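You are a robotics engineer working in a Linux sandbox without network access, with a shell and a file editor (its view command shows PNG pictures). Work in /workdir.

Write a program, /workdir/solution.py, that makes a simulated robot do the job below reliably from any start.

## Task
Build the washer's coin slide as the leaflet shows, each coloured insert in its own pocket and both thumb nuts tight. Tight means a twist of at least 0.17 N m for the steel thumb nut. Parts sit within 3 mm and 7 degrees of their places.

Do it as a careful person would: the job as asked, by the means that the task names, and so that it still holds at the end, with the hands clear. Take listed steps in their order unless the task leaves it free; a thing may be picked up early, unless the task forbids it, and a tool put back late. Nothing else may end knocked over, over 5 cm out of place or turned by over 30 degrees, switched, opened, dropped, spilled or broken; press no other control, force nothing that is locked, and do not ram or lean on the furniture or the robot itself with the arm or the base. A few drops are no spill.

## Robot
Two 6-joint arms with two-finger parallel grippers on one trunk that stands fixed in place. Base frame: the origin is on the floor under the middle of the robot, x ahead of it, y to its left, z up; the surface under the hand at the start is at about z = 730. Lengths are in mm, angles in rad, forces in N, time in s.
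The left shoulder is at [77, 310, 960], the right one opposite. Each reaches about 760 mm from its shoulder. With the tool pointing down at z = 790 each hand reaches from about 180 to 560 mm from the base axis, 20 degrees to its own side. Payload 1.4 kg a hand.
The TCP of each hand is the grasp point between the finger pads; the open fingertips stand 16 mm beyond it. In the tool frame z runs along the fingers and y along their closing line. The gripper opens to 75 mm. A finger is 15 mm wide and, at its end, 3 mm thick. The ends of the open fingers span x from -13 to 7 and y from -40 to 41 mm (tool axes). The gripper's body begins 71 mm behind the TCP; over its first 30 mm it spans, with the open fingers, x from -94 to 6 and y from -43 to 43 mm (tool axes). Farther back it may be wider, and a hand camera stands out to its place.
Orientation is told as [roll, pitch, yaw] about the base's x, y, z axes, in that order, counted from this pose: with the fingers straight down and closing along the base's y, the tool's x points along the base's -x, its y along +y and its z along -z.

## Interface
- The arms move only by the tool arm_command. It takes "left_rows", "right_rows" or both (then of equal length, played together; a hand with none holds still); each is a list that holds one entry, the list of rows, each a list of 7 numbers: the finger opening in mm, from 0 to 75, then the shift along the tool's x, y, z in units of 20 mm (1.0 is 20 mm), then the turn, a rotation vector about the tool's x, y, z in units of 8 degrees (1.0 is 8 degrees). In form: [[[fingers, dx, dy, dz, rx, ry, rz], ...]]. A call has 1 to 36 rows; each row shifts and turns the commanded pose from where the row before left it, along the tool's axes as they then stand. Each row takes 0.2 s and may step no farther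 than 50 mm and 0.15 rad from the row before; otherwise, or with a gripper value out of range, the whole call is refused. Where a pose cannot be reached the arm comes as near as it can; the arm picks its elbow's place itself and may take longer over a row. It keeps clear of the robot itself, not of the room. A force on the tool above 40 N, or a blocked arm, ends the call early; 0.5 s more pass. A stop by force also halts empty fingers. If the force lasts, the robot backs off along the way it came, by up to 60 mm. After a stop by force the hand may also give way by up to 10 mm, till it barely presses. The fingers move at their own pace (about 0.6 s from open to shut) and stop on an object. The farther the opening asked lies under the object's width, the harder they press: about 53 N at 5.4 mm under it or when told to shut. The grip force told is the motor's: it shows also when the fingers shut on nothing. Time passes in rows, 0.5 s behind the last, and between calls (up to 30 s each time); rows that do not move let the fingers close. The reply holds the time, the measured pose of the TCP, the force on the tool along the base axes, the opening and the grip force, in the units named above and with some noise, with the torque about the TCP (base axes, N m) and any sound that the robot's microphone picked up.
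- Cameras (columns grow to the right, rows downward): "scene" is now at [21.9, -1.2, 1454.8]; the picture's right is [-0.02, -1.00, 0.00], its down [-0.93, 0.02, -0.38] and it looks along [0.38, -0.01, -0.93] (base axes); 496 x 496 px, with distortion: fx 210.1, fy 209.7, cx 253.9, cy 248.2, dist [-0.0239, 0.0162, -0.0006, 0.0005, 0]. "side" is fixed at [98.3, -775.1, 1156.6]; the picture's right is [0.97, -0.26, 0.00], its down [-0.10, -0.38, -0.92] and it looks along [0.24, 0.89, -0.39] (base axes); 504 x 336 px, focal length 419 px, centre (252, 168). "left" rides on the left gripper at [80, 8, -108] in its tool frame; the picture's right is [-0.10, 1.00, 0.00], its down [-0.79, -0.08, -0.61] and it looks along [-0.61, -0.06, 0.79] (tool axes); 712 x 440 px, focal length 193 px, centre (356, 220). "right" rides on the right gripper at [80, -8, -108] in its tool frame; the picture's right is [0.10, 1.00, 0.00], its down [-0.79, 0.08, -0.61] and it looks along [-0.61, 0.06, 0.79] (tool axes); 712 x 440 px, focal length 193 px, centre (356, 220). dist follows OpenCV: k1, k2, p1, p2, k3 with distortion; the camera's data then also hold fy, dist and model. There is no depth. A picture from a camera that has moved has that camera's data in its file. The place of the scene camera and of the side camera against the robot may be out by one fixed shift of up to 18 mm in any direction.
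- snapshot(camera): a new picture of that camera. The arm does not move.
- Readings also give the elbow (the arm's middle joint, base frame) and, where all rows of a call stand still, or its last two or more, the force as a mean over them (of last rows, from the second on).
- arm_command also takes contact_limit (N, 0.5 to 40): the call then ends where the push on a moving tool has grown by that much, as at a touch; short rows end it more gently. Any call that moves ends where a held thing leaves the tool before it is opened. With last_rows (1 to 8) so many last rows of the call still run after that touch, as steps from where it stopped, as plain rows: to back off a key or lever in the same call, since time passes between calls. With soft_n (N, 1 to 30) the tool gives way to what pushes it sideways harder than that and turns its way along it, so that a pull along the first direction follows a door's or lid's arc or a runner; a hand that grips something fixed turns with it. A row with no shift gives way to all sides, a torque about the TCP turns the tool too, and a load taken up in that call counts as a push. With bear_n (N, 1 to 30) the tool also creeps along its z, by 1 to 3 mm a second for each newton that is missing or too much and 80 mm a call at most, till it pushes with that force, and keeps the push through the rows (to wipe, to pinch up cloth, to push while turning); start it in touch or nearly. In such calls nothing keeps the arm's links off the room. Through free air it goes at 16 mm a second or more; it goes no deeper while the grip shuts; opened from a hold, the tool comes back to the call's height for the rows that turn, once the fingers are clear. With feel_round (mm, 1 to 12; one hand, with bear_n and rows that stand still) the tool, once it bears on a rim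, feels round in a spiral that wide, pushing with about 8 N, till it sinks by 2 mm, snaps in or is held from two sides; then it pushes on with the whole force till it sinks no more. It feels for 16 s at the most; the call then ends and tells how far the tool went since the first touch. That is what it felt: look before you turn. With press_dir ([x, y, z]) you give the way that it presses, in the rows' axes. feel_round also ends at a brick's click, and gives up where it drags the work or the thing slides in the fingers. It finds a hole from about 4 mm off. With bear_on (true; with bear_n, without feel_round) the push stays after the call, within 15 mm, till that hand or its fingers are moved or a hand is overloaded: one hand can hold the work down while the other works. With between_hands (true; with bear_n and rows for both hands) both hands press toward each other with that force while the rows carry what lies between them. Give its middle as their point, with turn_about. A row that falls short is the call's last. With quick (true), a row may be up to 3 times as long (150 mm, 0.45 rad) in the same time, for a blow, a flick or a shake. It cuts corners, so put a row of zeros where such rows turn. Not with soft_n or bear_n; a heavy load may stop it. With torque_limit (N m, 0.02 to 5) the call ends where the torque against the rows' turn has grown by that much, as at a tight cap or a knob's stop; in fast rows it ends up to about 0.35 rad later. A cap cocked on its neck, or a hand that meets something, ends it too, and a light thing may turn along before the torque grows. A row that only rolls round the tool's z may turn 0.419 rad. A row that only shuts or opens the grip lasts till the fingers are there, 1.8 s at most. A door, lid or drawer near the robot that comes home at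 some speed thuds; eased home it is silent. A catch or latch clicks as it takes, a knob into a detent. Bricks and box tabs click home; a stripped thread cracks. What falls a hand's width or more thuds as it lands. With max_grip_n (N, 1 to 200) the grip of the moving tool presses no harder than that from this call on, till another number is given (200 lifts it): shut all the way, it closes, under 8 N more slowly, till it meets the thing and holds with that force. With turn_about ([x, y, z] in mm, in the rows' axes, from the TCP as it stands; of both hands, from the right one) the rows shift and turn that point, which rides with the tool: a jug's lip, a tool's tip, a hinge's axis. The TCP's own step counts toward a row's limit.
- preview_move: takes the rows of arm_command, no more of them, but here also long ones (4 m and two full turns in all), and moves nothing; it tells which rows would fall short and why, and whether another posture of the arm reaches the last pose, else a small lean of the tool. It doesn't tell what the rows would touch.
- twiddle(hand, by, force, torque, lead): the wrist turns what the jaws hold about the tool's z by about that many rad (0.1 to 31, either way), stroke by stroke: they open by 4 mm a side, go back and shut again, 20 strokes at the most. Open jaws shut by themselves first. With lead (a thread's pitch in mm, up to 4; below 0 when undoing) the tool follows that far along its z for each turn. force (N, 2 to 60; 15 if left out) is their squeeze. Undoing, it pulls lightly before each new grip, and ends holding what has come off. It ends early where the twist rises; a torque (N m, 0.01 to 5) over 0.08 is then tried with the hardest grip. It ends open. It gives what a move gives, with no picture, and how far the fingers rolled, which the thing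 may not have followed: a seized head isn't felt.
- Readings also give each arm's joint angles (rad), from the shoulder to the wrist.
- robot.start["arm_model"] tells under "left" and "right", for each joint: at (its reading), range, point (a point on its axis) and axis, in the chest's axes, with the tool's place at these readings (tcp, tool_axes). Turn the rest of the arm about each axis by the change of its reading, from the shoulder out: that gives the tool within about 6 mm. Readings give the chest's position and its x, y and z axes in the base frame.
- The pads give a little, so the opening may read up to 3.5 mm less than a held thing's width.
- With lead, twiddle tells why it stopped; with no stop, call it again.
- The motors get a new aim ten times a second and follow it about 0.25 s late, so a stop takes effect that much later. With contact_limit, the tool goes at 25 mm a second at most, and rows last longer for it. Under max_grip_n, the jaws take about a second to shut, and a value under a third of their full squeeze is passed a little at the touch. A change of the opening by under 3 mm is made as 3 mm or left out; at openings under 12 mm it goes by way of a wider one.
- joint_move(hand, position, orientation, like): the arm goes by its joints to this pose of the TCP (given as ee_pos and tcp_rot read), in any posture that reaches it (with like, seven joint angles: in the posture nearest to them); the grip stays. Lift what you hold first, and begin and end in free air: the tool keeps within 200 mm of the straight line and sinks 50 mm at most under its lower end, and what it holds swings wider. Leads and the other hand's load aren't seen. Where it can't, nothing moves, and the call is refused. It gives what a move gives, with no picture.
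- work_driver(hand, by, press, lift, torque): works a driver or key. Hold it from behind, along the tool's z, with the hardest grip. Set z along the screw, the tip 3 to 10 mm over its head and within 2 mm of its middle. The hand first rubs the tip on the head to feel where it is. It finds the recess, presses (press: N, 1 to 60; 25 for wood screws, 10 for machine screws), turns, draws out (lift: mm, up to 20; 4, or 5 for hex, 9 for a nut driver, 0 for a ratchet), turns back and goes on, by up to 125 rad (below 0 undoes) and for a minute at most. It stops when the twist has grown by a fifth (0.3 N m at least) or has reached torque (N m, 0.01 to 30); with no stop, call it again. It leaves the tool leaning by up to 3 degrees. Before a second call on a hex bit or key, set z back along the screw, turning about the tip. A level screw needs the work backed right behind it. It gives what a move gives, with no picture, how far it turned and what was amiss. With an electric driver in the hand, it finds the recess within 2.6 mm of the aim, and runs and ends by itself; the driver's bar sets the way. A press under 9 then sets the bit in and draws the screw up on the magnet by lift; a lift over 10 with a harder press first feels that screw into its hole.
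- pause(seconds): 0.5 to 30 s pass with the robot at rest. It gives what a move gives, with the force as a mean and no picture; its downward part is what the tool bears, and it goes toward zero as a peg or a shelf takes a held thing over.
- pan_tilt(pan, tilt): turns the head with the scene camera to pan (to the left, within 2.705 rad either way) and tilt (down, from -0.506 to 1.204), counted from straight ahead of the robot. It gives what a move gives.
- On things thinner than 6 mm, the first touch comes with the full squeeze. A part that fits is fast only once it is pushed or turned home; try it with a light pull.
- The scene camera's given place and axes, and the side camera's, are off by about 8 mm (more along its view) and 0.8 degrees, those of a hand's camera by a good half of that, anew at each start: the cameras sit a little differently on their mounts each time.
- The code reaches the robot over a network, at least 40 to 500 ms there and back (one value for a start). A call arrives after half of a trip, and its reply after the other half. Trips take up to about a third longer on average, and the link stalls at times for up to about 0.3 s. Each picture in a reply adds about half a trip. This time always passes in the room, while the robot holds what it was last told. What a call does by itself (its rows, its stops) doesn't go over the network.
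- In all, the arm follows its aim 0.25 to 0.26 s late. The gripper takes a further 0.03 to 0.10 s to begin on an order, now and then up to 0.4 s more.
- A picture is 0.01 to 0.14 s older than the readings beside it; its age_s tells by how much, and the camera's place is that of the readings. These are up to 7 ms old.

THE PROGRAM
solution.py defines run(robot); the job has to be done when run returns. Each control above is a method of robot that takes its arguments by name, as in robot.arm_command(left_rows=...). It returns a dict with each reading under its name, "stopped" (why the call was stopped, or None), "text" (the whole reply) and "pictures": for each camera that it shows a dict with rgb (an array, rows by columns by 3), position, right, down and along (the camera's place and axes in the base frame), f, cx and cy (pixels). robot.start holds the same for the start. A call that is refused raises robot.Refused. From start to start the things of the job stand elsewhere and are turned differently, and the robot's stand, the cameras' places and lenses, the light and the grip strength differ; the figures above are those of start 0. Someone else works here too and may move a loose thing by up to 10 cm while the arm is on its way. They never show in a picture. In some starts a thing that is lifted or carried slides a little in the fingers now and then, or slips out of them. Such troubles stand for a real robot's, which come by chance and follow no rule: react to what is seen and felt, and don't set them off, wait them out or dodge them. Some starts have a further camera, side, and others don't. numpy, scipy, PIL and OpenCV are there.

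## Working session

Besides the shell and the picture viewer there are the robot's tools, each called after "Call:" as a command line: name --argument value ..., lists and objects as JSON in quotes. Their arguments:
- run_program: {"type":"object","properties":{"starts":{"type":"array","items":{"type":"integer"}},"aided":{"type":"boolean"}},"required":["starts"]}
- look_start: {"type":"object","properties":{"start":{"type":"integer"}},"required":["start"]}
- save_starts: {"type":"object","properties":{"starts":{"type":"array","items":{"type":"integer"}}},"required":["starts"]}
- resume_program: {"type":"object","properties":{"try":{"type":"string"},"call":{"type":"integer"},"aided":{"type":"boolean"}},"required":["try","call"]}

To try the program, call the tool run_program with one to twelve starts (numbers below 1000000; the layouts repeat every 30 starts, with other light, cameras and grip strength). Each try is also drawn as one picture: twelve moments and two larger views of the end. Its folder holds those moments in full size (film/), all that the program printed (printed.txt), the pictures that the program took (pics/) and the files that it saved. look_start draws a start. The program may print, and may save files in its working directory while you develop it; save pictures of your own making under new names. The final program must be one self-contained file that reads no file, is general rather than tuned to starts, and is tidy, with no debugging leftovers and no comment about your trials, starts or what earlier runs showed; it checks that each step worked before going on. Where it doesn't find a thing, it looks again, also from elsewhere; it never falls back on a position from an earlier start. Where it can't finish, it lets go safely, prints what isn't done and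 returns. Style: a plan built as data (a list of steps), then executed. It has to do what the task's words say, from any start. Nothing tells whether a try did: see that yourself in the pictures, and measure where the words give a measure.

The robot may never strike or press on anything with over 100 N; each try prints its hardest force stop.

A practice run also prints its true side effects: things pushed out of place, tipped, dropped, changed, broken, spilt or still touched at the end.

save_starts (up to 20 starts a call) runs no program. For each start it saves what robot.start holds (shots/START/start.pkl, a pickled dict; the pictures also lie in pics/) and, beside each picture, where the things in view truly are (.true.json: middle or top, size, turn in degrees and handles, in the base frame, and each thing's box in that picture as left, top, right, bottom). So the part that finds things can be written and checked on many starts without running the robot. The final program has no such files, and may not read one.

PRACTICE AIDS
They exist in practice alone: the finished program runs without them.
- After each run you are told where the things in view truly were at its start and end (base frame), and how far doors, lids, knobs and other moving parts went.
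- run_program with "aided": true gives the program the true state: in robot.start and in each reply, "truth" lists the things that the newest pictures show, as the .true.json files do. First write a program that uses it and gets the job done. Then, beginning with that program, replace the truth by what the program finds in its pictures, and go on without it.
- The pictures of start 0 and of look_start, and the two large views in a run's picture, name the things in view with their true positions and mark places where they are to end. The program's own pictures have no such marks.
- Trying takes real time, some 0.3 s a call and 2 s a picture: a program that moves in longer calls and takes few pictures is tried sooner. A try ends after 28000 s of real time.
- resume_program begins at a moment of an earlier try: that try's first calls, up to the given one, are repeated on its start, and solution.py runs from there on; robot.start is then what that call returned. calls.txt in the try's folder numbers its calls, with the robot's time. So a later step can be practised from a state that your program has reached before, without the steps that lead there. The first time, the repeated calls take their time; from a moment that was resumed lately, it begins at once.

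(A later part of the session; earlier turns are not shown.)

```bash
cd /workdir && cat src/g_find.py src/h_bench.py
```

```text
# ---------------------------------------------------------------- finding parts

LEANS = raised(np.vstack([[0, 0]] + [circle(0, 0, angle, 16) for angle in (0.07, 0.15, 0.26, 0.42)]), 0)


def locate_leaflet(pictures):
    """Pose of the leaflet, whose paper is brighter than what lies around it."""
    corners, following = LEAFLET_OUTLINE, np.roll(LEAFLET_OUTLINE, -1, 0)
    border = np.linspace(corners, following, 14)[1:-1]
    inward = unit(np.roll(following, -1, 0) - following)

    def contrast(places, gap):
        pairs = np.array([border + gap * inward, border - gap * inward]).reshape(-1, 3)
        total, points = 0, twisted(pairs, places @ LEVEL, np.zeros(3)).reshape(len(places), 2, -1, 3)
        for picture in pictures:
            pixels = picture.project(points)
            light = np.log(pick(picture.rgb, pixels).min(-1) + 10.0)
            total += (np.clip(light[:, 0] - light[:, 1], -0.3, 0.3) * picture.shows(pixels).all(1)).sum(1)
        return total

    grid = np.array(list(product(range(100, 300, 14), range(-200, 201, 16), np.arange(-0.24, 0.25, 0.08))))
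    place = grid[contrast(grid, 12).argmax()]
    place = place + climb(lambda v: contrast(place + v, 5), [8, 10, 0.04], 8, 100)[0]
    return pose([*place[:2], 0], rz(place[2]))


def best_pictures(pictures, point, terrain, count):
    """The pictures that show a point best, from different sides."""
    lines = [sight_lines(p.pose[None], point[None], p, terrain, 110) for p in pictures]
    directions, sharpness = np.array([d[0, 0] for d, _ in lines]), np.array([s[0, 0] for _, s in lines]) ** 0.6
    chosen = []
    while len(chosen) < count and sharpness.max(initial=0) > 0:
        k = sharpness.argmax()
        chosen.append(pictures[k])
        sharpness = sharpness * np.minimum(np.linalg.norm(directions - directions[k], axis=1) / 0.6, 1)
    return chosen


def clearances(kind, T, heights):
    points = apply(T, kind.points)
    return points[:, 2] - heights[cells(points)]


def offset_from(part, T):
    """The distance and the angle by which a part lies off a pose."""
    kind = part.kind
    turns = (inv(part.T) @ T @ kind.symmetries)[:, :3, :3]
    cosines = turns[:, 2, 2] if kind.is_round else (np.trace(turns, axis1=1, axis2=2) - 1) / 2
    return np.linalg.norm(part.middle() - apply(T, kind.middle)), math.acos(np.clip(cosines.max(), -1, 1))


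def apart(part, T):
    distance, angle = offset_from(part, T)
    return distance + 0.8 * part.kind.radius * angle


def levelled(kind, T):
    """The nearest pose in which the part could lie on a level surface."""
    up = T[2, :3]
    if kind.is_round:
        out = unit([up[0] + 1e-9, up[1], 0])
        options = [UP, -UP] + [rest[2, 2] * UP + math.hypot(*rest[2, :2]) * out for rest, _ in kind.rests]
    else:
        options = np.vstack([np.eye(3), -np.eye(3)])
    nearest = T[:3, :3] @ max(options, key=lambda v: v @ up)
    axis = np.cross(nearest, UP)
    return nudged(T, np.r_[0, 0, 0, unit(axis) * math.asin(np.linalg.norm(axis))], apply(T, kind.middle))


class Closeup:
    """What several pictures show around one place; poses of a kind of part are tried against them."""

    def __init__(self, kind, pictures, point, reach, others, terrain, colour_weight=0.5):
        self.kind, self.point, self.reach, self.heights = kind, point, reach, terrain.supports
        self.cuts = [picture.around(point, 0.8 * kind.radius + reach) for picture in pictures]
        self.others, self.colour_weight = others, colour_weight
        self.grains = {}

    def outlines(self, T):
        outlines = (Outline(cut, self.kind.shape, T, self.others) for cut in self.cuts)
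        return [outline for outline in outlines if len(outline.rows) > 3]

    def scorer(self, T, blur, outlines):
        """A function that tells how well the edges fit under twists of the pose T; blur is in mm."""
        terms, pivot, total = [], apply(T, self.kind.middle), 1e-6
        for outline in outlines:
            cut = outline.picture
            if (cut, blur) not in self.grains:
                self.grains[cut, blur] = np.clip(cut.grain(max(blur * cut.scale, 0.8)), -1, 1)
            points, expected = outline.template(T)
            step = len(points) // 90 + 1
            terms.append((cut, points[::step], step * expected[::step].astype(np.float32).ravel()))
            total += np.linalg.norm(expected, axis=1).sum() / max(outline.share, 0.5) ** 0.5

        def score(twists):
            return sum((pick(self.grains[cut, blur], cut.project(twisted(points, twists, pivot)))
                       .reshape(len(twists), -1) @ expected for cut, points, expected in terms),
                       np.zeros(len(twists))) / total

        return score

    def tint(self, T, outlines):
        middle = apply(T, self.kind.middle)
        return np.median([np.median(o.picture.tints(o.picture.project(0.6 * apply(T, o.rows[:, :3]) + 0.4 * middle)), 0)
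                          for o in outlines], 0)

    def sweep(self, rest, headings):
        """The best places and headings for a part that lies in one way, level or leaning on what is under it."""
        kind, step = self.kind, max(2.4, self.kind.radius / 12)
        side = np.arange(-self.reach, self.reach + 0.1, step)
        shifts = np.array([[x, y, 0] for x, y in product(side, side) if math.hypot(x, y) < 1.15 * self.reach])
        found = []
        for heading in np.linspace(0, headings, int(headings * kind.radius / (2.6 * step)) + 1, endpoint=False):
            T = pose(self.point, rz(heading) @ rest) @ pose(-kind.middle)
            points = apply(T, kind.points)
            low = points[points[:, 2] < points[:, 2].min() + 3]
            low = low[::len(low) // 60 + 1]
            ground = self.heights[cells(low + shifts[:, None])] - low[:, 2]
            rises = (ground[:, None] - np.cross(LEANS[:, None], low - self.point)[..., 2]).max(2)
            level, sunk = (np.c_[shifts[:, :2], rise, 0 * shifts] for rise in (rises[:, 0], ground.mean(1)))
            leaning = np.c_[shifts[:, :2], rises.min(1), LEANS[rises.argmin(1)]]
            twists = np.vstack([level] + [x[x[:, 2] < level[:, 2] - 2] for x in (sunk, leaning)])
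            T[2, 3] += twists[:, 2].mean()
            twists[:, 2] -= twists[:, 2].mean()
            scores = self.scorer(T, 0.8 * step, self.outlines(T))(twists)
            found.append((scores.max(), nudged(T, twists[scores.argmax()], apply(T, kind.middle))))
        return sorted(found, key=lambda x: -x[0])

    def home_in(self, T, spread):
        """Improves a pose that may be off by about spread mm."""
        while spread > 1.2:
            scale = np.r_[spread, spread, 0.7 * spread, [1.2 * spread / self.kind.radius] * 3]
            score = self.scorer(T, round(0.7 * spread, 1), self.outlines(T))
            step = climb(lambda v: score(v) - 0.003 * ((v / scale) ** 2).sum(1), scale, 7, 100)[0]
            T, spread = nudged(T, step, apply(T, self.kind.middle)), spread / 2.2
        return T

    def align(self, T, doubt, widest=1.7, start=None):
        """Fits the edges; T is the expected pose and doubt its covariance."""
        pivot, prior, found = apply(T, self.kind.middle), np.linalg.inv(doubt), T if start is None else start
        for k, spread in enumerate(spreads(widest)):
            if k % 3 == 0:
                outlines = self.outlines(found)
            if not outlines:
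                return Part(self.kind, T, doubt)
            H, b, _ = edge_equations([(outline, found) for outline in outlines], pivot, spread)
            found = nudged(found, np.linalg.solve(H + prior, b - prior @ twist_between(found, T, pivot)), pivot)
        part = Part(self.kind, found, np.linalg.inv(H + prior))
        part.edge_fit, part.tint = self.scorer(found, 0.5, outlines)(np.zeros((1, 6)))[0], self.tint(found, outlines)
        part.fit = part.edge_fit * self.kind.likeness(part.tint) ** self.colour_weight
        return part

    def track(self, T, doubt, wide):
        """Fits a part that should be at T, unless it fits clearly better somewhere within a wider doubt."""
        near, root, pivot, start = self.align(T, doubt), np.linalg.cholesky(wide), apply(T, self.kind.middle), T
        for share in (1.0, 0.4):
            score = self.scorer(start, share * max(2.0, self.kind.radius / 25), self.outlines(start))
            step = climb(lambda v: score(v @ root.T) - 0.005 * (v * v).sum(1), np.full(6, share), 8, 120)[0]
            start = nudged(start, root @ step, pivot)
        far = max((self.align(T, wide, start=x) for x in (T, start)), key=lambda p: p.fit - 0.015 * apart(p, T))
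        note("  track", near.fit, far.fit, twist_between(far.T, T, pivot))
        return far if far.fit > 1.2 * near.fit + 0.04 + 0.015 * min(apart(far, T), 8) else near

    def rest(self, T):
        """Fits the pose of a part that lies on something, level if the pictures agree."""
        kind = self.kind
        free = self.align(T, np.diag(np.r_[[2.0] * 3, [2.5 / kind.radius] * 3] ** 2))
        level = levelled(kind, free.T)
        gaps = clearances(kind, level, self.heights)
        level[2, 3] -= gaps[gaps > -4.5].min(initial=20)
        if apart(free, level) < 5:
            flat = self.align(level, np.diag(np.r_[2, 2, 0.1, np.array([0.1, 0.1, 2.5]) / kind.radius] ** 2))
            if flat.fit > 0.9 * free.fit:
                return flat
        gaps = clearances(kind, free.T, self.heights)
        free.fit *= 0.95 * np.mean(gaps > -2.5) ** 2 / (1 + (max(gaps.min() - 2, 0) / 3) ** 2)
        return free

    def either_way(self, part):
        """The part, or the turn of it that fits better; on the board, parts seldom stand on their heads."""
        def merit(option):
            return option.fit * (1.6 if option.T[2, 2] > 0.85 and option.middle()[2] > 4 else 1)

        return max([part] + [self.rest(part.T @ turn) for turn in self.kind.lookalikes], key=merit)

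    def search(self):
        """The likeliest pose of a part here."""
        found = sorted((x for rest in self.kind.rests for x in self.sweep(*rest)[:2]), key=lambda x: -x[0])
        spread = max(2.4, self.kind.radius / 12)
        parts = [self.rest(self.home_in(T, spread)) for score, T in found[:3] if score >= 0.85 * found[0][0]]
        return max(parts, key=lambda part: part.fit, default=Part(self.kind, HOME))


def loose_edges(picture, bodies, printed):
    """How densely the picture shows edges that neither the known bodies nor the printed sheets account for."""
    unexplained = np.ones_like(picture.free)
    for outline in printed:
        fill(unexplained, picture, apply(inv(picture.pose), outline), 3)
    for shape, T in bodies:
        rows = shape.seen_from(apply(inv(T), picture.pose[:3, 3]))
        ends = apply(T, rows[:, None, :3] + rows[:, None, 3:6] * rows[:, None, 6:7] * [[-0.6], [0.6]])
        ends = ends[((ends - picture.pose[:3, 3]) @ picture.pose[:3, 2]).min(1) > 20]
        cv2.polylines(unexplained, list(np.round(picture.project(ends)).astype(np.int32)), False, 0, 3)
    strength = np.linalg.norm(picture.grain(0.4), axis=2)
    picture.thin_edges = None
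    return cv2.GaussianBlur(unexplained * np.clip(4 * strength - 1.8, 0, 1), (0, 0), 4)


class Clues:
    """Colours and loose edges that the pictures show just over the surfaces of a region."""

    STEP = 4.0

    def __init__(self, pictures, bounds, bodies, printed, terrain):
        axes = [np.arange(*bounds[k:k + 2], self.STEP) for k in (0, 2)]
        self.pictures, self.size = pictures, (len(axes[0]), len(axes[1]))
        self.points = raised(np.array(list(product(*axes))), 0)
        self.points[:, 2] = terrain.heights[cells(self.points)] + 7
        self.tints = np.array([p.tints(p.project(self.points)) for p in pictures])
        self.edges = np.sqrt([pick(loose_edges(p, bodies, printed), p.project(self.points)) for p in pictures])

    def places(self, kind, terrain):
        """Where a part of a kind may lie, the likeliest place first."""
        weights = np.array([sight_lines(p.pose[None], self.points, p, terrain)[1][0] for p in self.pictures]) ** 0.6
        vacant = self.points[:, 2] > terrain.heights[cells(self.points)]
        weights *= vacant * (self.points[:, 2] < 80) / (weights.sum(0) + 0.1)
        colour, edges = (cv2.GaussianBlur((weights * x).sum(0).reshape(self.size), (0, 0), kind.radius / 3.5 / self.STEP)
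                         for x in (kind.likeness(self.tints), self.edges))
        promise = colour ** (1 + (kind.radius > 50)) * edges ** 2
        peaks = np.flatnonzero((promise >= cv2.dilate(promise, np.ones((5, 5), np.uint8))) & (promise > 0))
        return self.points[peaks[np.argsort(-promise.ravel()[peaks])]]


# ---------------------------------------------------------------- what is known of the bench

SCATTER = (-260.0, 170.0, -410.0, 380.0)
SURPRISE = np.diag(np.r_[[6.0] * 3, [0.012] * 3] ** 2)
FIXTURE_HEIGHTS = height_map([(FIXTURE, HOME)])
BARE = Terrain(FIXTURE_HEIGHTS)
UNEXPLORED = [(Shape(50.0).box(*SCATTER, 0, 45, edges=()), HOME)]
UNEXPLORED += [(LEAFLET, pose([135, y, TABLE_Z])) for y in (-80, 80)]


def spots(bounds, step, height):
    """A grid of points at a height over the fixture."""
    points = np.array(list(product(np.arange(*bounds[:2], step), np.arange(*bounds[2:], step), [height])), float)
    points[:, 2] += FIXTURE_HEIGHTS[cells(points)]
    return points


LOG = []


def overlap(a, b):
    return any(p.kind.shape.holds(apply(inv(p.T) @ q.T, 0.7 * q.kind.points + 0.3 * q.kind.middle), -1).any()
               for p, q in ((a, b), (b, a)))


class Bench:
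    """The arms, the parts and the pictures of them, all in the work frame."""

    def __init__(self, robot, wanted):
        self.robot, self.wanted = robot, wanted
        self.arms = [Arm(robot, hand) for hand in SIDE]
        self.parts, self.pictures, self.obstacles = [], [], UNEXPLORED
        self.printed = [raised(rectangle(*label[:4]), label[4]) for label in LABELS]
        self.active, self.base = None, HOME

    def bodies(self, *left_out):
        return [(FIXTURE, HOME)] + [part.body() for part in self.parts if part.resting and part not in left_out]

    def terrain(self, *left_out):
        deck = (DECK, self.base @ pose([4, 0, 2]))
        return Terrain(height_map(self.bodies(*left_out)[1:] + self.obstacles + [deck], FIXTURE_HEIGHTS))

    def park(self, arm):
        """Takes an arm out to its own side."""
        place = pose([230, 480 * SIDE[arm.hand], 960], tool_turn(0.8 * SIDE[arm.hand]))
        arm.travel(arm.model.base @ place, self.terrain(), 40)
        self.active = None

    def use(self, arm):
        """Only one arm is over the board at a time."""
        if self.active not in (None, arm):
            self.park(self.active)
        self.active = arm

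    def find_board(self, data):
        board, agreement = locate_board(Picture(data))
        self.base = inv(board)
        for arm in self.arms:
            arm.model = Calibration(arm.hand, board)
        return agreement

    def localise(self, arm, picture, caution=2.0):
        """Fits a picture's camera to the fixture, and lets the arm's calibration learn from it."""
        expected, doubt = arm.model.expect(picture.stance)
        gripper = [(gripper_shape(picture.opening), inv(arm.model.mount))]
        picture.mask(gripper + ([(arm.held.kind.shape, arm.held.in_view)] if arm.held else []), 4)
        best = 0.3, expected, None
        for handicap, wide in ((0, caution * doubt), (0.08, caution * doubt + SURPRISE)):
            picture.pose = expected
            rough_camera_pose(picture, wide)
            H, b, fit = align_camera(picture, [(FIXTURE, HOME)], self.bodies()[1:], expected, wide)
            best = max(best, (fit - handicap, picture.pose, (H, b)), key=lambda x: x[0])
            if fit > 0.85 * arm.usual_fit:
                break
        (picture.fit, picture.pose, equations), picture.thin_edges = best, None
        picture.mask(gripper, 2)
        if equations:
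            arm.model.learn(picture, *equations)

    def tour(self, arm, views):
        self.use(arm)
        terrain, pictures, arm.opening = self.terrain(), [], FULL_OPENING
        for view in views:
            arm.travel(view, terrain, 30)
            pictures.append(arm.snapshot())
        return pictures

    def calibrate(self, arm):
        """Shows the fixture to an arm's camera from several postures."""
        features = np.vstack([spots(PLINTH, 35, 3), spots(BOARD, 110, 3)])
        pictures = []
        for lowest in (165, 190, 150):
            pictures += self.tour(arm, choose_views(arm, self.terrain(), features, None, 5, lowest))
            twist, H, _ = locate_fingers(pictures, CAMERA_MOUNT[arm.hand], FULL_OPENING)
            for _ in range(3):
                arm.model = Calibration(arm.hand, arm.model.board, (twist, H))
                for k in RANDOM.permutation(len(pictures)):
                    self.localise(arm, pictures[k], 3.0)
                fits = np.sort([picture.fit for picture in pictures])
                if fits[len(fits) // 4] > 0.45:
                    arm.usual_fit = np.median(fits)
                    return pictures
        raise Unfinished("the %s hand's camera did not recognise the housing" % arm.hand)

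    def missing(self):
        missing = list(self.wanted)
        for part in self.parts:
            missing.remove(part.kind)
        return missing

    def admit(self, found, least):
        """Takes the best of the found parts for those that are missing."""
        for part in sorted(found, key=lambda p: -p.fit):
            if part.kind in self.missing() and part.fit > least and not any(overlap(part, p) for p in self.parts):
                self.parts.append(part)

    def discover(self, bounds, pictures, hints=()):
        """Searches a region of the pictures for the parts that are missing."""
        wanted, found, clues = self.missing(), [], None
        for kind in dict.fromkeys(wanted):
            terrain = self.terrain()
            clues = clues or Clues(pictures, bounds, self.bodies(), self.printed, terrain)
            places = [point for other, point in hints if other is kind] + list(clues.places(kind, terrain))
            for k, point in enumerate(places[:wanted.count(kind) + 12]):
                closeup = Closeup(kind, best_pictures(pictures, point, terrain, 6), point, max(16, kind.radius / 2.5),
                                  self.bodies(), terrain)
                part = closeup.search()
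                if part.fit > 0.14:
                    found.append(closeup.either_way(part))
                LOG.append((kind, point, k, part))
                self.admit([p for p in found if p.kind is kind], max(0.42 - 0.025 * k, 0.3))
                if kind not in self.missing():
                    break
            if kind.radius > 50:
                clues = None
        self.admit(found, 0.15)

    def survey(self, arm, points, known, count, lowest):
        """New pictures of the points, from places that add to the known pictures."""
        pictures = self.tour(arm, choose_views(arm, self.terrain(), points, known, count, lowest))
        for picture in pictures:
            self.localise(arm, picture)
        return pictures

    def balance_colours(self, arm, pictures):
        """Colours are judged against the board's wood, as the same camera shows it."""
        points = spots(BOARD, 12, 0)
        points = points[~inside(points, PLINTH, -10)]
        arm.wood += np.median(np.vstack([p.tints(p.project(points)[p.shows(p.project(points))]) for p in pictures]), 0)

    def explore(self):
        """Finds the board, calibrates the arms and looks for the parts."""
        self.find_board(self.robot.start["pictures"]["scene"])
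        for arm in self.arms:
            self.park(arm)
        self.find_board(self.robot.snapshot(camera="scene")["pictures"]["scene"])
        for arm in self.arms:
            pictures, points = self.calibrate(arm), spots(SCATTER, 30, 12)
            points = points[points[:, 1] * SIDE[arm.hand] > -60]
            pictures += self.survey(arm, points, self.pictures + pictures, 7, 105)
            for picture in pictures:
                self.localise(arm, picture)
            self.balance_colours(arm, pictures)
            self.pictures += pictures
        self.base = pose(sum(arm.model.errors[:3] for arm in self.arms) * [1 / 3, 1 / 2, 0]) @ self.base
        leaflet = locate_leaflet(self.pictures)
        self.obstacles = [(LEAFLET, leaflet)]
        self.printed += [apply(leaflet, LEAFLET.solids[0][1]), apply(self.base, DECK.solids[0][1]),
                         raised(rectangle(-600, TABLE[0], -900, 900), TABLE_Z)]
        self.discover(SCATTER, self.pictures, [(PLATE, np.r_[HOLDER, 21])])

    def audit(self, pictures):
        """Forgets the loose parts that new pictures show to be gone."""
        for part in [p for p in self.parts if p.resting and not p.built_in]:
            near = [p for p in pictures if np.linalg.norm(p.pose[:3, 3] - part.middle()) < 240]
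            closeup = Closeup(part.kind, best_pictures(near, part.middle(), BARE, 4), part.middle(), 8,
                              self.bodies(part), BARE)
            if sum(outline.share for outline in closeup.outlines(part.T)) > 0.8:
                if closeup.align(part.T, doubts(np.eye(3), [1] * 3, [1 / part.kind.radius] * 3)).fit < 0.35 * part.fit:
                    note("gone", part.kind.name, part.middle())
                    self.parts.remove(part)

    def search_region(self, bounds):
        """Looks at a region afresh, for the parts that are missing."""
        points, pictures = spots(bounds, 25, 12), []
        sides = apply(self.arms[0].model.board, points)[:, 1]
        for arm in sorted(self.arms, key=lambda arm: arm is not self.active):
            own = points[sides * SIDE[arm.hand] > -60]
            if (sides * SIDE[arm.hand] > 0).mean() > 0.25:
                pictures += self.survey(arm, own, pictures, 3 + len(own) // 60, 95)
        self.audit(pictures)
        self.discover(bounds, pictures)
        note("searched", np.array(bounds), [k.name for k in self.missing()])
```

```bash
cd /workdir && cat src/i_plan.py src/k_steps.py src/x_dev.py
```

```text
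# ---------------------------------------------------------------- planning how to hold a part

PAD = np.array([[x, 0, z] for x, z in product(np.arange(-20, 6, 1.5), np.arange(15.3, -5, -1.5))
                if x > np.interp(-z, -FINGER[:, 0], FINGER[:, 1])])
TIP = 16.0
NARROW_GAP, WIDE_GAP = 3.2, 6.5
REGRASP_COST = 3.0
NUT_OPENING, NUT_SEAT, NUT_PITCH = 37.0, PILLAR_TOP + 6, 1.0


def spun_level(kind, T):
    """A round part's pose, spun about its own axis till its y axis is level."""
    return T @ pose(turn=rz(math.atan2(T[2, 1], T[2, 0]))) if kind.is_round and abs(T[2, 2]) < 0.995 else T


def posture_costs(arm, tools, opening, terrain):
    """How awkward each of the tool poses is for an arm and its camera; infinite where it can't get there."""
    (q, room), (q_above, room_above) = arm.model.reach(tools), arm.model.reach(pose(35 * UP) @ tools)
    room = np.min([room, room_above + 0.03, 1.4 - q[:, 0], 2.97 - q[:, 2]], 0)
    costs, good = np.full(len(tools), np.inf), room > 0.06
    camera = gripper_points(0, arm.hand)[len(gripper_points(0)):]
    good[good] = terrain.depth(tools[good], camera) < 0
    good[good] = ~meets_body(arm.hand, forward(arm.hand, q[good]), opening, BODY_MARGIN + 1)
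    costs[good] = (np.maximum(0.4 - room[good], 0) / 0.22) ** 2 + (terrain.depth(tools[good], camera, 1) > -4)
    costs[good] += meets_body(arm.hand, forward(arm.hand, q_above[good]), opening + 7, BODY_MARGIN + 5)
    return costs


def square_grasps(kind):
    """Tool pose in the part's frame, width and cost of each way to hold a part with the pads flat on it."""
    found = {}
    for rank, (axis, block, aims) in enumerate(kind.grips):
        low, high = np.reshape(block, (3, 2)).T
        width, y = high[axis] - low[axis], np.eye(3)[axis]
        body = gripper_points(width + 1)[:, :3]
        for sign, angle, depth, k in product((1, -1), np.arange(48) * 7.5 * DEG, (0, 2, 4, 6.5), range(len(aims))):
            turn = np.column_stack([sign * np.cross(y, np.roll(y, 1)), sign * y, np.roll(y, 1)]) @ ry(angle)
            G = pose(aims[k] + (depth - TIP) * turn[:, 2], turn)
            touch = apply(G, PAD)[np.all((apply(G, PAD) > low) & (apply(G, PAD) < high), 1)]
            key = min(np.round(kind.symmetries @ G + 1e-4, 1).reshape(-1, 16).tolist())
            if len(touch) > 11 and not kind.shape.holds(apply(G, body), 1).any():
                lever = np.cross(touch.mean(0) - [kind.balance, 0, 0], y)[2]
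                cost = 22 / len(touch) + 0.5 * rank + (0.1 * kind.weight * abs(lever) if kind.weight else 0.15 * k)
                found.setdefault(tuple(key), (G, width, cost + 0.5 * (depth < 3 and kind.is_round)))
    return list(found.values())


def askew_grasps(part):
    """Like square grasps, but the pads meet the part at a slant: good enough to get it out of a corner."""
    kind, found = part.kind, []
    for turn in Rotation.random(40000, random_state=0).as_matrix():
        if turn[2, 2] < -0.5 and abs(turn[2, 1]) < 0.55:
            turn = part.T[:3, :3].T @ turn
            cosines = np.abs(turn[:, 1])
            cosines[1] = math.hypot(*cosines[:2]) if kind.is_round else cosines[1]
            axis, _, aims = max(kind.grips, key=lambda grip: cosines[grip[0]])
            if cosines[axis] > 0.86:
                G = pose(aims[0] + (3 - TIP) * turn[:, 2], turn)
                near = apply(inv(G), kind.points)
                width = 2 * math.ceil(np.abs(near[(np.abs(near[:, 0] + 6) < 16) & (near[:, 2] < TIP + 2), 1]).max())
                found.append((G, width, 30 * (1 - cosines[axis])))
    return found


class Grasps:
    """A table of ways to hold a part, each with its variants under the part's symmetries."""

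    def __init__(self, grasps, symmetries, square=True):
        poses, self.widths, self.costs = (np.array(x) for x in zip(*grasps))
        self.variants, self.square = symmetries[:, None] @ poses, square


@lru_cache(maxsize=None)
def grasps_of(kind):
    return Grasps(square_grasps(kind), kind.symmetries)


class Station:
    """A pose T at which a part is taken or let go of, and the cost of going on from there.

    For each arm and grasp it has the cost, the variant to use and the gap to open beside the part."""

    def __init__(self, grasps, T, arms, terrain, onward=0.0, final=False):
        self.grasps, self.T, self.arms, self.onward, self.final = grasps, T, arms, onward, final
        variants, widths = grasps.variants.reshape(-1, 4, 4), np.tile(grasps.widths, len(grasps.variants))
        slant, down = variants[:, :3, 1] @ T[2, :3], variants[:, :3, 2] @ -T[2, :3]
        costs, gaps = np.full((len(arms), len(variants)), np.inf, np.float32), np.full(len(variants), NARROW_GAP)
        for width in np.unique(grasps.widths):
            k = np.flatnonzero((widths == width) & (down > 0.2) & (np.abs(slant) < 0.55))
            k = k[terrain.depth(T @ variants[k], gripper_points(width)[::9]) < 0]
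            postures = np.array([posture_costs(arm, T @ variants[k], width + 2 * NARROW_GAP, terrain) for arm in arms])
            k, postures = k[postures.min(0) < 9], postures[:, postures.min(0) < 9]
            tools = T @ variants[k]
            tight = np.maximum(*(terrain.depth(tools, gripper_points(width + 2 * gap)) for gap in (0.5, NARROW_GAP)))
            cramped = [terrain.depth(tools, gripper_points(width + 2 * gap), 1) > 0 for gap in (NARROW_GAP, WIDE_GAP)]
            gaps[k] = np.where(cramped[1], NARROW_GAP, WIDE_GAP)
            postures += 1.2 * (1 - down[k]) + 6 * slant[k] ** 2 + 0.35 * (np.sum(cramped, 0) + np.maximum(tight + 2, 0))
            costs[:, k] = np.where(tight < 0, postures, np.inf)
        costs, gaps = costs.reshape(len(arms), len(grasps.variants), -1), gaps.reshape(len(grasps.variants), -1)
        self.costs, self.variants = costs.min(1), costs.argmin(1)
        self.gaps = np.take_along_axis(gaps, self.variants, 0)

    def tool(self, a, g):
        return self.T @ self.grasps.variants[self.variants[a, g], g]


class Move:
    """One pick and place: which arm, how it holds the part, and where it lets go of it."""

    def __init__(self, part, start, ends):
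        totals = start.costs + start.grasps.costs + np.array([end.costs + end.onward for end in ends])
        e, a, g = np.unravel_index(totals.argmin(), totals.shape)
        self.part, self.arm, self.cost, self.final = part, start.arms[a], totals.min(), ends[e].final
        self.grasp, self.width, self.square = inv(part.T) @ start.tool(a, g), start.grasps.widths[g], start.grasps.square
        self.target, self.gaps = ends[e].tool(a, g) @ inv(self.grasp), (start.gaps[a, g], ends[e].gaps[a, g])


def free_places(kind, terrain, count):
    """Poses in which a part can be set down on the bare board, well clear of other things."""
    ground = raised(np.array(list(product(np.arange(-205, 90, 17), np.arange(-330, 290, 17)))), 0)
    places = []
    for rest, headings in kind.rests[:3]:
        for heading in np.arange(16 if headings else 1) * math.pi / 8:
            T = pose(turn=rz(heading) @ rest) @ pose(-kind.middle)
            T[2, 3] -= apply(T, kind.points)[:, 2].min()
            under = cells(apply(T, kind.points[::3]) + ground[:, None])
            free = (terrain.levels[2][under].max(1) < 0.1) & (terrain.supports[under].min(1) > -0.1)
            places += [spun_level(kind, pose(point) @ T) for point in ground[free]]
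    return [places[k] for k in RANDOM.permutation(len(places))[:count]]


def plan_move(part, goals, arms, terrain):
    """The first move of the cheapest way to bring a part to one of the (pose, cost) goals.

    Where no one grasp serves at both ends, the way leads over places on the board."""
    kind, grasps = part.kind, grasps_of(part.kind)
    start = Station(grasps, spun_level(kind, part.T), arms, terrain)
    ends = [Station(grasps, T, arms, terrain, cost, True) for T, cost in goals]
    move = Move(part, start, ends)
    if move.cost < start.costs.min() + min(end.costs.min() + end.onward for end in ends) + REGRASP_COST:
        return move
    places = free_places(kind, terrain, 300) + [part.T @ turn for turn in kind.lookalikes if kind.weight]
    stops = [Station(grasps, T, arms, terrain, np.inf) for T in places]
    for _ in range(3):
        onward = np.min([end.costs + end.onward for end in ends + stops], 0)
        for stop in stops:
            stop.onward = (stop.costs + grasps.costs + onward).min() + REGRASP_COST
    move = Move(part, start, ends + stops)
    if np.isfinite(move.cost) or kind.weight or not stops:
        return move
    askew = askew_grasps(part)
    start = Station(Grasps(askew, HOME[None]), part.T, arms, terrain)
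    grasps = Grasps([askew[k] for k in np.argsort(start.costs.min(0) + start.grasps.costs)[:30]], kind.symmetries, False)
    return Move(part, Station(grasps, part.T, arms, terrain),
                [Station(grasps, pose(2 * UP) @ stop.T, arms, terrain, stop.onward) for stop in stops])


def plan_rest(arm, terrain):
    """The move that sets down what an arm holds."""
    part = arm.held
    grasps = Grasps([(inv(arm.carried()), round(arm.width), 0)], part.kind.symmetries, False)
    start = Station(grasps, part.T, [arm], terrain)
    start.costs[:] = start.variants[:] = 0
    return Move(part, start, [Station(grasps, pose(lift * UP) @ T, [arm], terrain, lift / 2)
                              for T in [part.origin] + free_places(part.kind, terrain, 60) for lift in (1, 7)])


def plan_strokes(nut, arms, terrain):
    """The arm to turn a nut with, the tool's pose against the nut as each stroke begins, and the stroke's angle.

    The first of the arms is preferred."""
    step, options = 5 * DEG, []
    for (rank, arm), tilt in product(enumerate(arms), np.arange(-0.3, 1.0, 0.15)):
        grasps = np.array([pose(11 * UP, tool_turn(-k * step, tilt)) @ pose([2, 0, -11]) for k in range(72)])
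        tools = pose([*nut.T[:2, 3], NUT_SEAT]) @ grasps
        worst = posture_costs(arm, tools, NUT_OPENING, terrain)
        worst += 0.5 * (terrain.depth(tools, gripper_points(NUT_OPENING), 1) > 0)
        worst[terrain.depth(tools, gripper_points(NUT_OPENING)) > 0] = np.inf
        for count in range(1, 41):
            worst = np.maximum(worst, np.roll(worst, -1))
            cost = 40 / count + worst.min() + 0.3 * rank + 0.3 * abs(tilt - 0.2)
            options.append((cost, arm, grasps[worst.argmin()], count * step))
    cost, *best = min(options, key=lambda option: option[0])
    if not np.isfinite(cost):
        raise Unfinished("neither hand has room to turn the thumb nut")
    return best


# ---------------------------------------------------------------- the job, as the leaflet shows it

class Step:
    """A part and its place, in the work frame or on a part built in before.

    It meets its seat when it is entry mm above it, and may be let go of up to drop mm above.
    With a torque (N m), it is then screwed down."""

    def __init__(self, kind, place, entry, drop, turn=UPRIGHT, on=None, torque=0.0):
        self.kind, self.entry, self.drop, self.on, self.torque = kind, entry, drop, on, torque
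        self.place = pose(place, turn)

    def goal(self, parts):
        for part in parts:
            if part.built_in and part.kind is self.on:
                return levelled(part.kind, part.T) @ self.place
        return self.place

    def goals(self, parts):
        return [(pose(height * UP) @ spun_level(self.kind, self.goal(parts)), height / 8)
                for height in np.linspace(0, self.drop, 4 if self.drop else 1)]


POCKET_FLOOR = 3.0
POCKETS = [(7, 19, BLACK), (53, 19, YELLOW), (7, 0, BLUE), (53, 0, GREEN), (7, -19, YELLOW), (53, -19, BLACK)]
PLAN = [Step(ROLLER, (x, y, FLOOR_Z), 25, 15) for x, y in PINS]
PLAN += [Step(CARRIER, (0, -56.5, FLOOR_Z), 18, 5.5, rz(-QUARTER)),
         Step(RATCHET, (-41, 0, POCKET_FLOOR), 10, 4, on=CARRIER)]
PLAN += [Step(SPRING, (x, 69 + 21.5, FLOOR_Z + 7.5), 13, 3, ON_FACE) for x in (19.1, -19.1)]
PLAN += [Step(kind, (x, y, POCKET_FLOOR), 10, 4, on=CARRIER) for x, y, kind in POCKETS]
PLAN += [Step(COVER, (0, 26, PILLAR_TOP), 17, 0, rz(-QUARTER))]
PLAN += [Step(NUT, (x, y, STUD_TOP - 5.5), 5.5, 0, torque=0.17) for x, y in STUDS]
PLAN += [Step(PLATE, (-13.1, 0, 10), 16, 6, on=COVER)]


import pickle, time
class Spy:
    """dev: wraps the robot and logs calls"""
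    def __init__(s,r): s._r=r; s.start=r.start; s.Refused=r.Refused; s.calls=[]; s.truth=r.start.get('truth'); s.arms={}
    def __getattr__(s,n):
        f=getattr(s._r,n)
        def g(**kw):
            t=time.time(); r=f(**kw)
            if isinstance(r,dict):
                s.calls.append((n,kw,{k:v for k,v in r.items() if k not in('pictures','truth')},time.time()-t))
                if r.get('truth'): s.truth=r['truth']
                if r.get('stopped') or any('out of reach' in k for k in r): print('STOP',len(s.calls),n,r.get('stopped'),[(k,v) for k,v in r.items() if 'out of reach' in k])
            return r
        return g
MOVES=[]
_send=Arm.send
def send(self,commands,**o):
    q0=self.q.copy();c0=self.command.copy();r=_send(self,commands,**o)
    MOVES.append(dict(hand=self.hand,q0=q0,c0=c0,cs=np.array(commands),q=self.q.copy(),ok=r,t=self.reply['t'],load=self.load,rd=self.reading.copy()));return r
Arm.send=send
NOTES=[];TILES=[];SPY=[]
def _zoomed(pic,bodies,p,size,n=200):
    T=pic.pose;d=np.array(p,float)-T[:3,3];D=np.linalg.norm(d);d/=D;r=unit(np.cross(d,[0,0,1.]));dn=np.cross(d,r)
    g=(np.arange(n)-n/2+.5)/n*size;X=T[:3,3]+D*d+g[None,:,None]*r+g[:,None,None]*dn
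    im=np.ascontiguousarray(pick(pic.rgb,pic.project(X),cv2.INTER_CUBIC)[...,::-1])
    for k,(s,F) in enumerate(bodies):
        Y=apply(F,Outline(pic,s,F,[b for j,b in enumerate(bodies) if j!=k]).rows[:,:3])-T[:3,3]
        for a,b in np.c_[Y@r,Y@dn]/np.maximum(Y@d,1)[:,None]*D/size*n+n/2-.5:
            if 0<a<n and 0<b<n: cv2.circle(im,(int(a*8),int(b*8)),6,((255,0,255),(0,255,0))[k],-1,cv2.LINE_AA,3)
    return im
def _fmt(x):
    if isinstance(x,np.ndarray) and x.shape==(6,): return '[%.1f %.1f %.1f|%.1f %.1f %.1f]'%(*x[:3],*x[3:]/DEG)
    if isinstance(x,np.ndarray): return '['+' '.join(('%.2f' if np.abs(x).max()<9 else '%.0f')%v for v in x.ravel())+']'
    if isinstance(x,(float,np.floating)): return '%.2f'%x
    return str(x)
def _add(t):
    NOTES.append(t);open('notes.txt','a').write(t+'\n')
def note(*w):
    w=list(w);extra=''
    if isinstance(w[-1],Part):
        part=w.pop();pics=w.pop()
        for p in pics:
            im=_zoomed(p,[part.body(),(FIXTURE,HOME)],part.middle(),part.kind.radius*2.2+30)
            cv2.putText(im,'%d %s'%(p.number,w[0]),(3,13),0,.45,(0,0,0),3);cv2.putText(im,'%d %s'%(p.number,w[0]),(3,13),0,.45,(0,255,255),1)
            TILES.append((p.number,w[0],cv2.imencode('.jpg',im,[1,92])[1]));extra+=' #%d(%.2f)'%(p.number,getattr(p,'fit',0))
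            SEEN.append((w[0],p,part.kind.name,part.T.copy()))
        extra+=_truth(part)
        if pics: TRUTHS[pics[-1].number]=SPY[0].truth
    _add('%d '%len(SPY[0].calls)+' '.join(_fmt(x) for x in w)+extra)
SEEN=[];TRUTHS={}
_NAMES={'yellow coin insert':'yellow insert','black blank insert':'black insert','blue coin insert':'blue insert','green coin insert':'green insert'}
def _frame():
    th=SPY[0].start.get('truth')
    if not th: return None
    p=[t for t in th if t['name']=='price plate'][0];R=rz((p['yaw']+90)*DEG)
    return pose(np.r_[p['centre'][:2],740]-R@[*HOLDER,0],R)
def _truth(part):
    B=_frame()
    if B is None: return ''
    c=[(np.linalg.norm(apply(inv(B),t['centre'])-part.middle()),k,t) for k,t in enumerate(SPY[0].truth) if _NAMES.get(t['name'],t['name'])==part.kind.name]
    if not c: return ''
    t=min(c)[2];return ' T'+'[%.0f %.0f %.1f]'%tuple(apply(inv(B),t['centre'])-part.middle())+' tilt%s'%t['tilt']
def dump(b):
    pics={p.number:p for _,p,_,_ in SEEN};pics.update({p.number:p for p in b.pictures})
    for p in pics.values(): p.__dict__.pop('hues',None);p.thin_edges=None
    def slim(p):
        d=dict(p.__dict__);d['rgb']=cv2.imencode('.jpg',p.rgb,[1,96,cv2.IMWRITE_JPEG_SAMPLING_FACTOR,cv2.IMWRITE_JPEG_SAMPLING_FACTOR_444])[1];d['free']=cv2.imencode('.png',p.free)[1];return d
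    pickle.dump(dict(tiles=TILES,moves=MOVES,models=[a.model.__dict__ for a in b.arms],seen=[(w,p.number,k,T) for w,p,k,T in SEEN],pics={n:slim(p) for n,p in pics.items()},survey=[p.number for p in b.pictures],
        parts=[(p.kind.name,p.T,p.fit,p.built_in) for p in b.parts],obstacles=[T for _,T in b.obstacles],printed=b.printed,calls=[(n,r) for n,_,r,_ in SPY[0].calls],times=[c[3] for c in SPY[0].calls],truths=TRUTHS),open('log.pkl','wb'))
```

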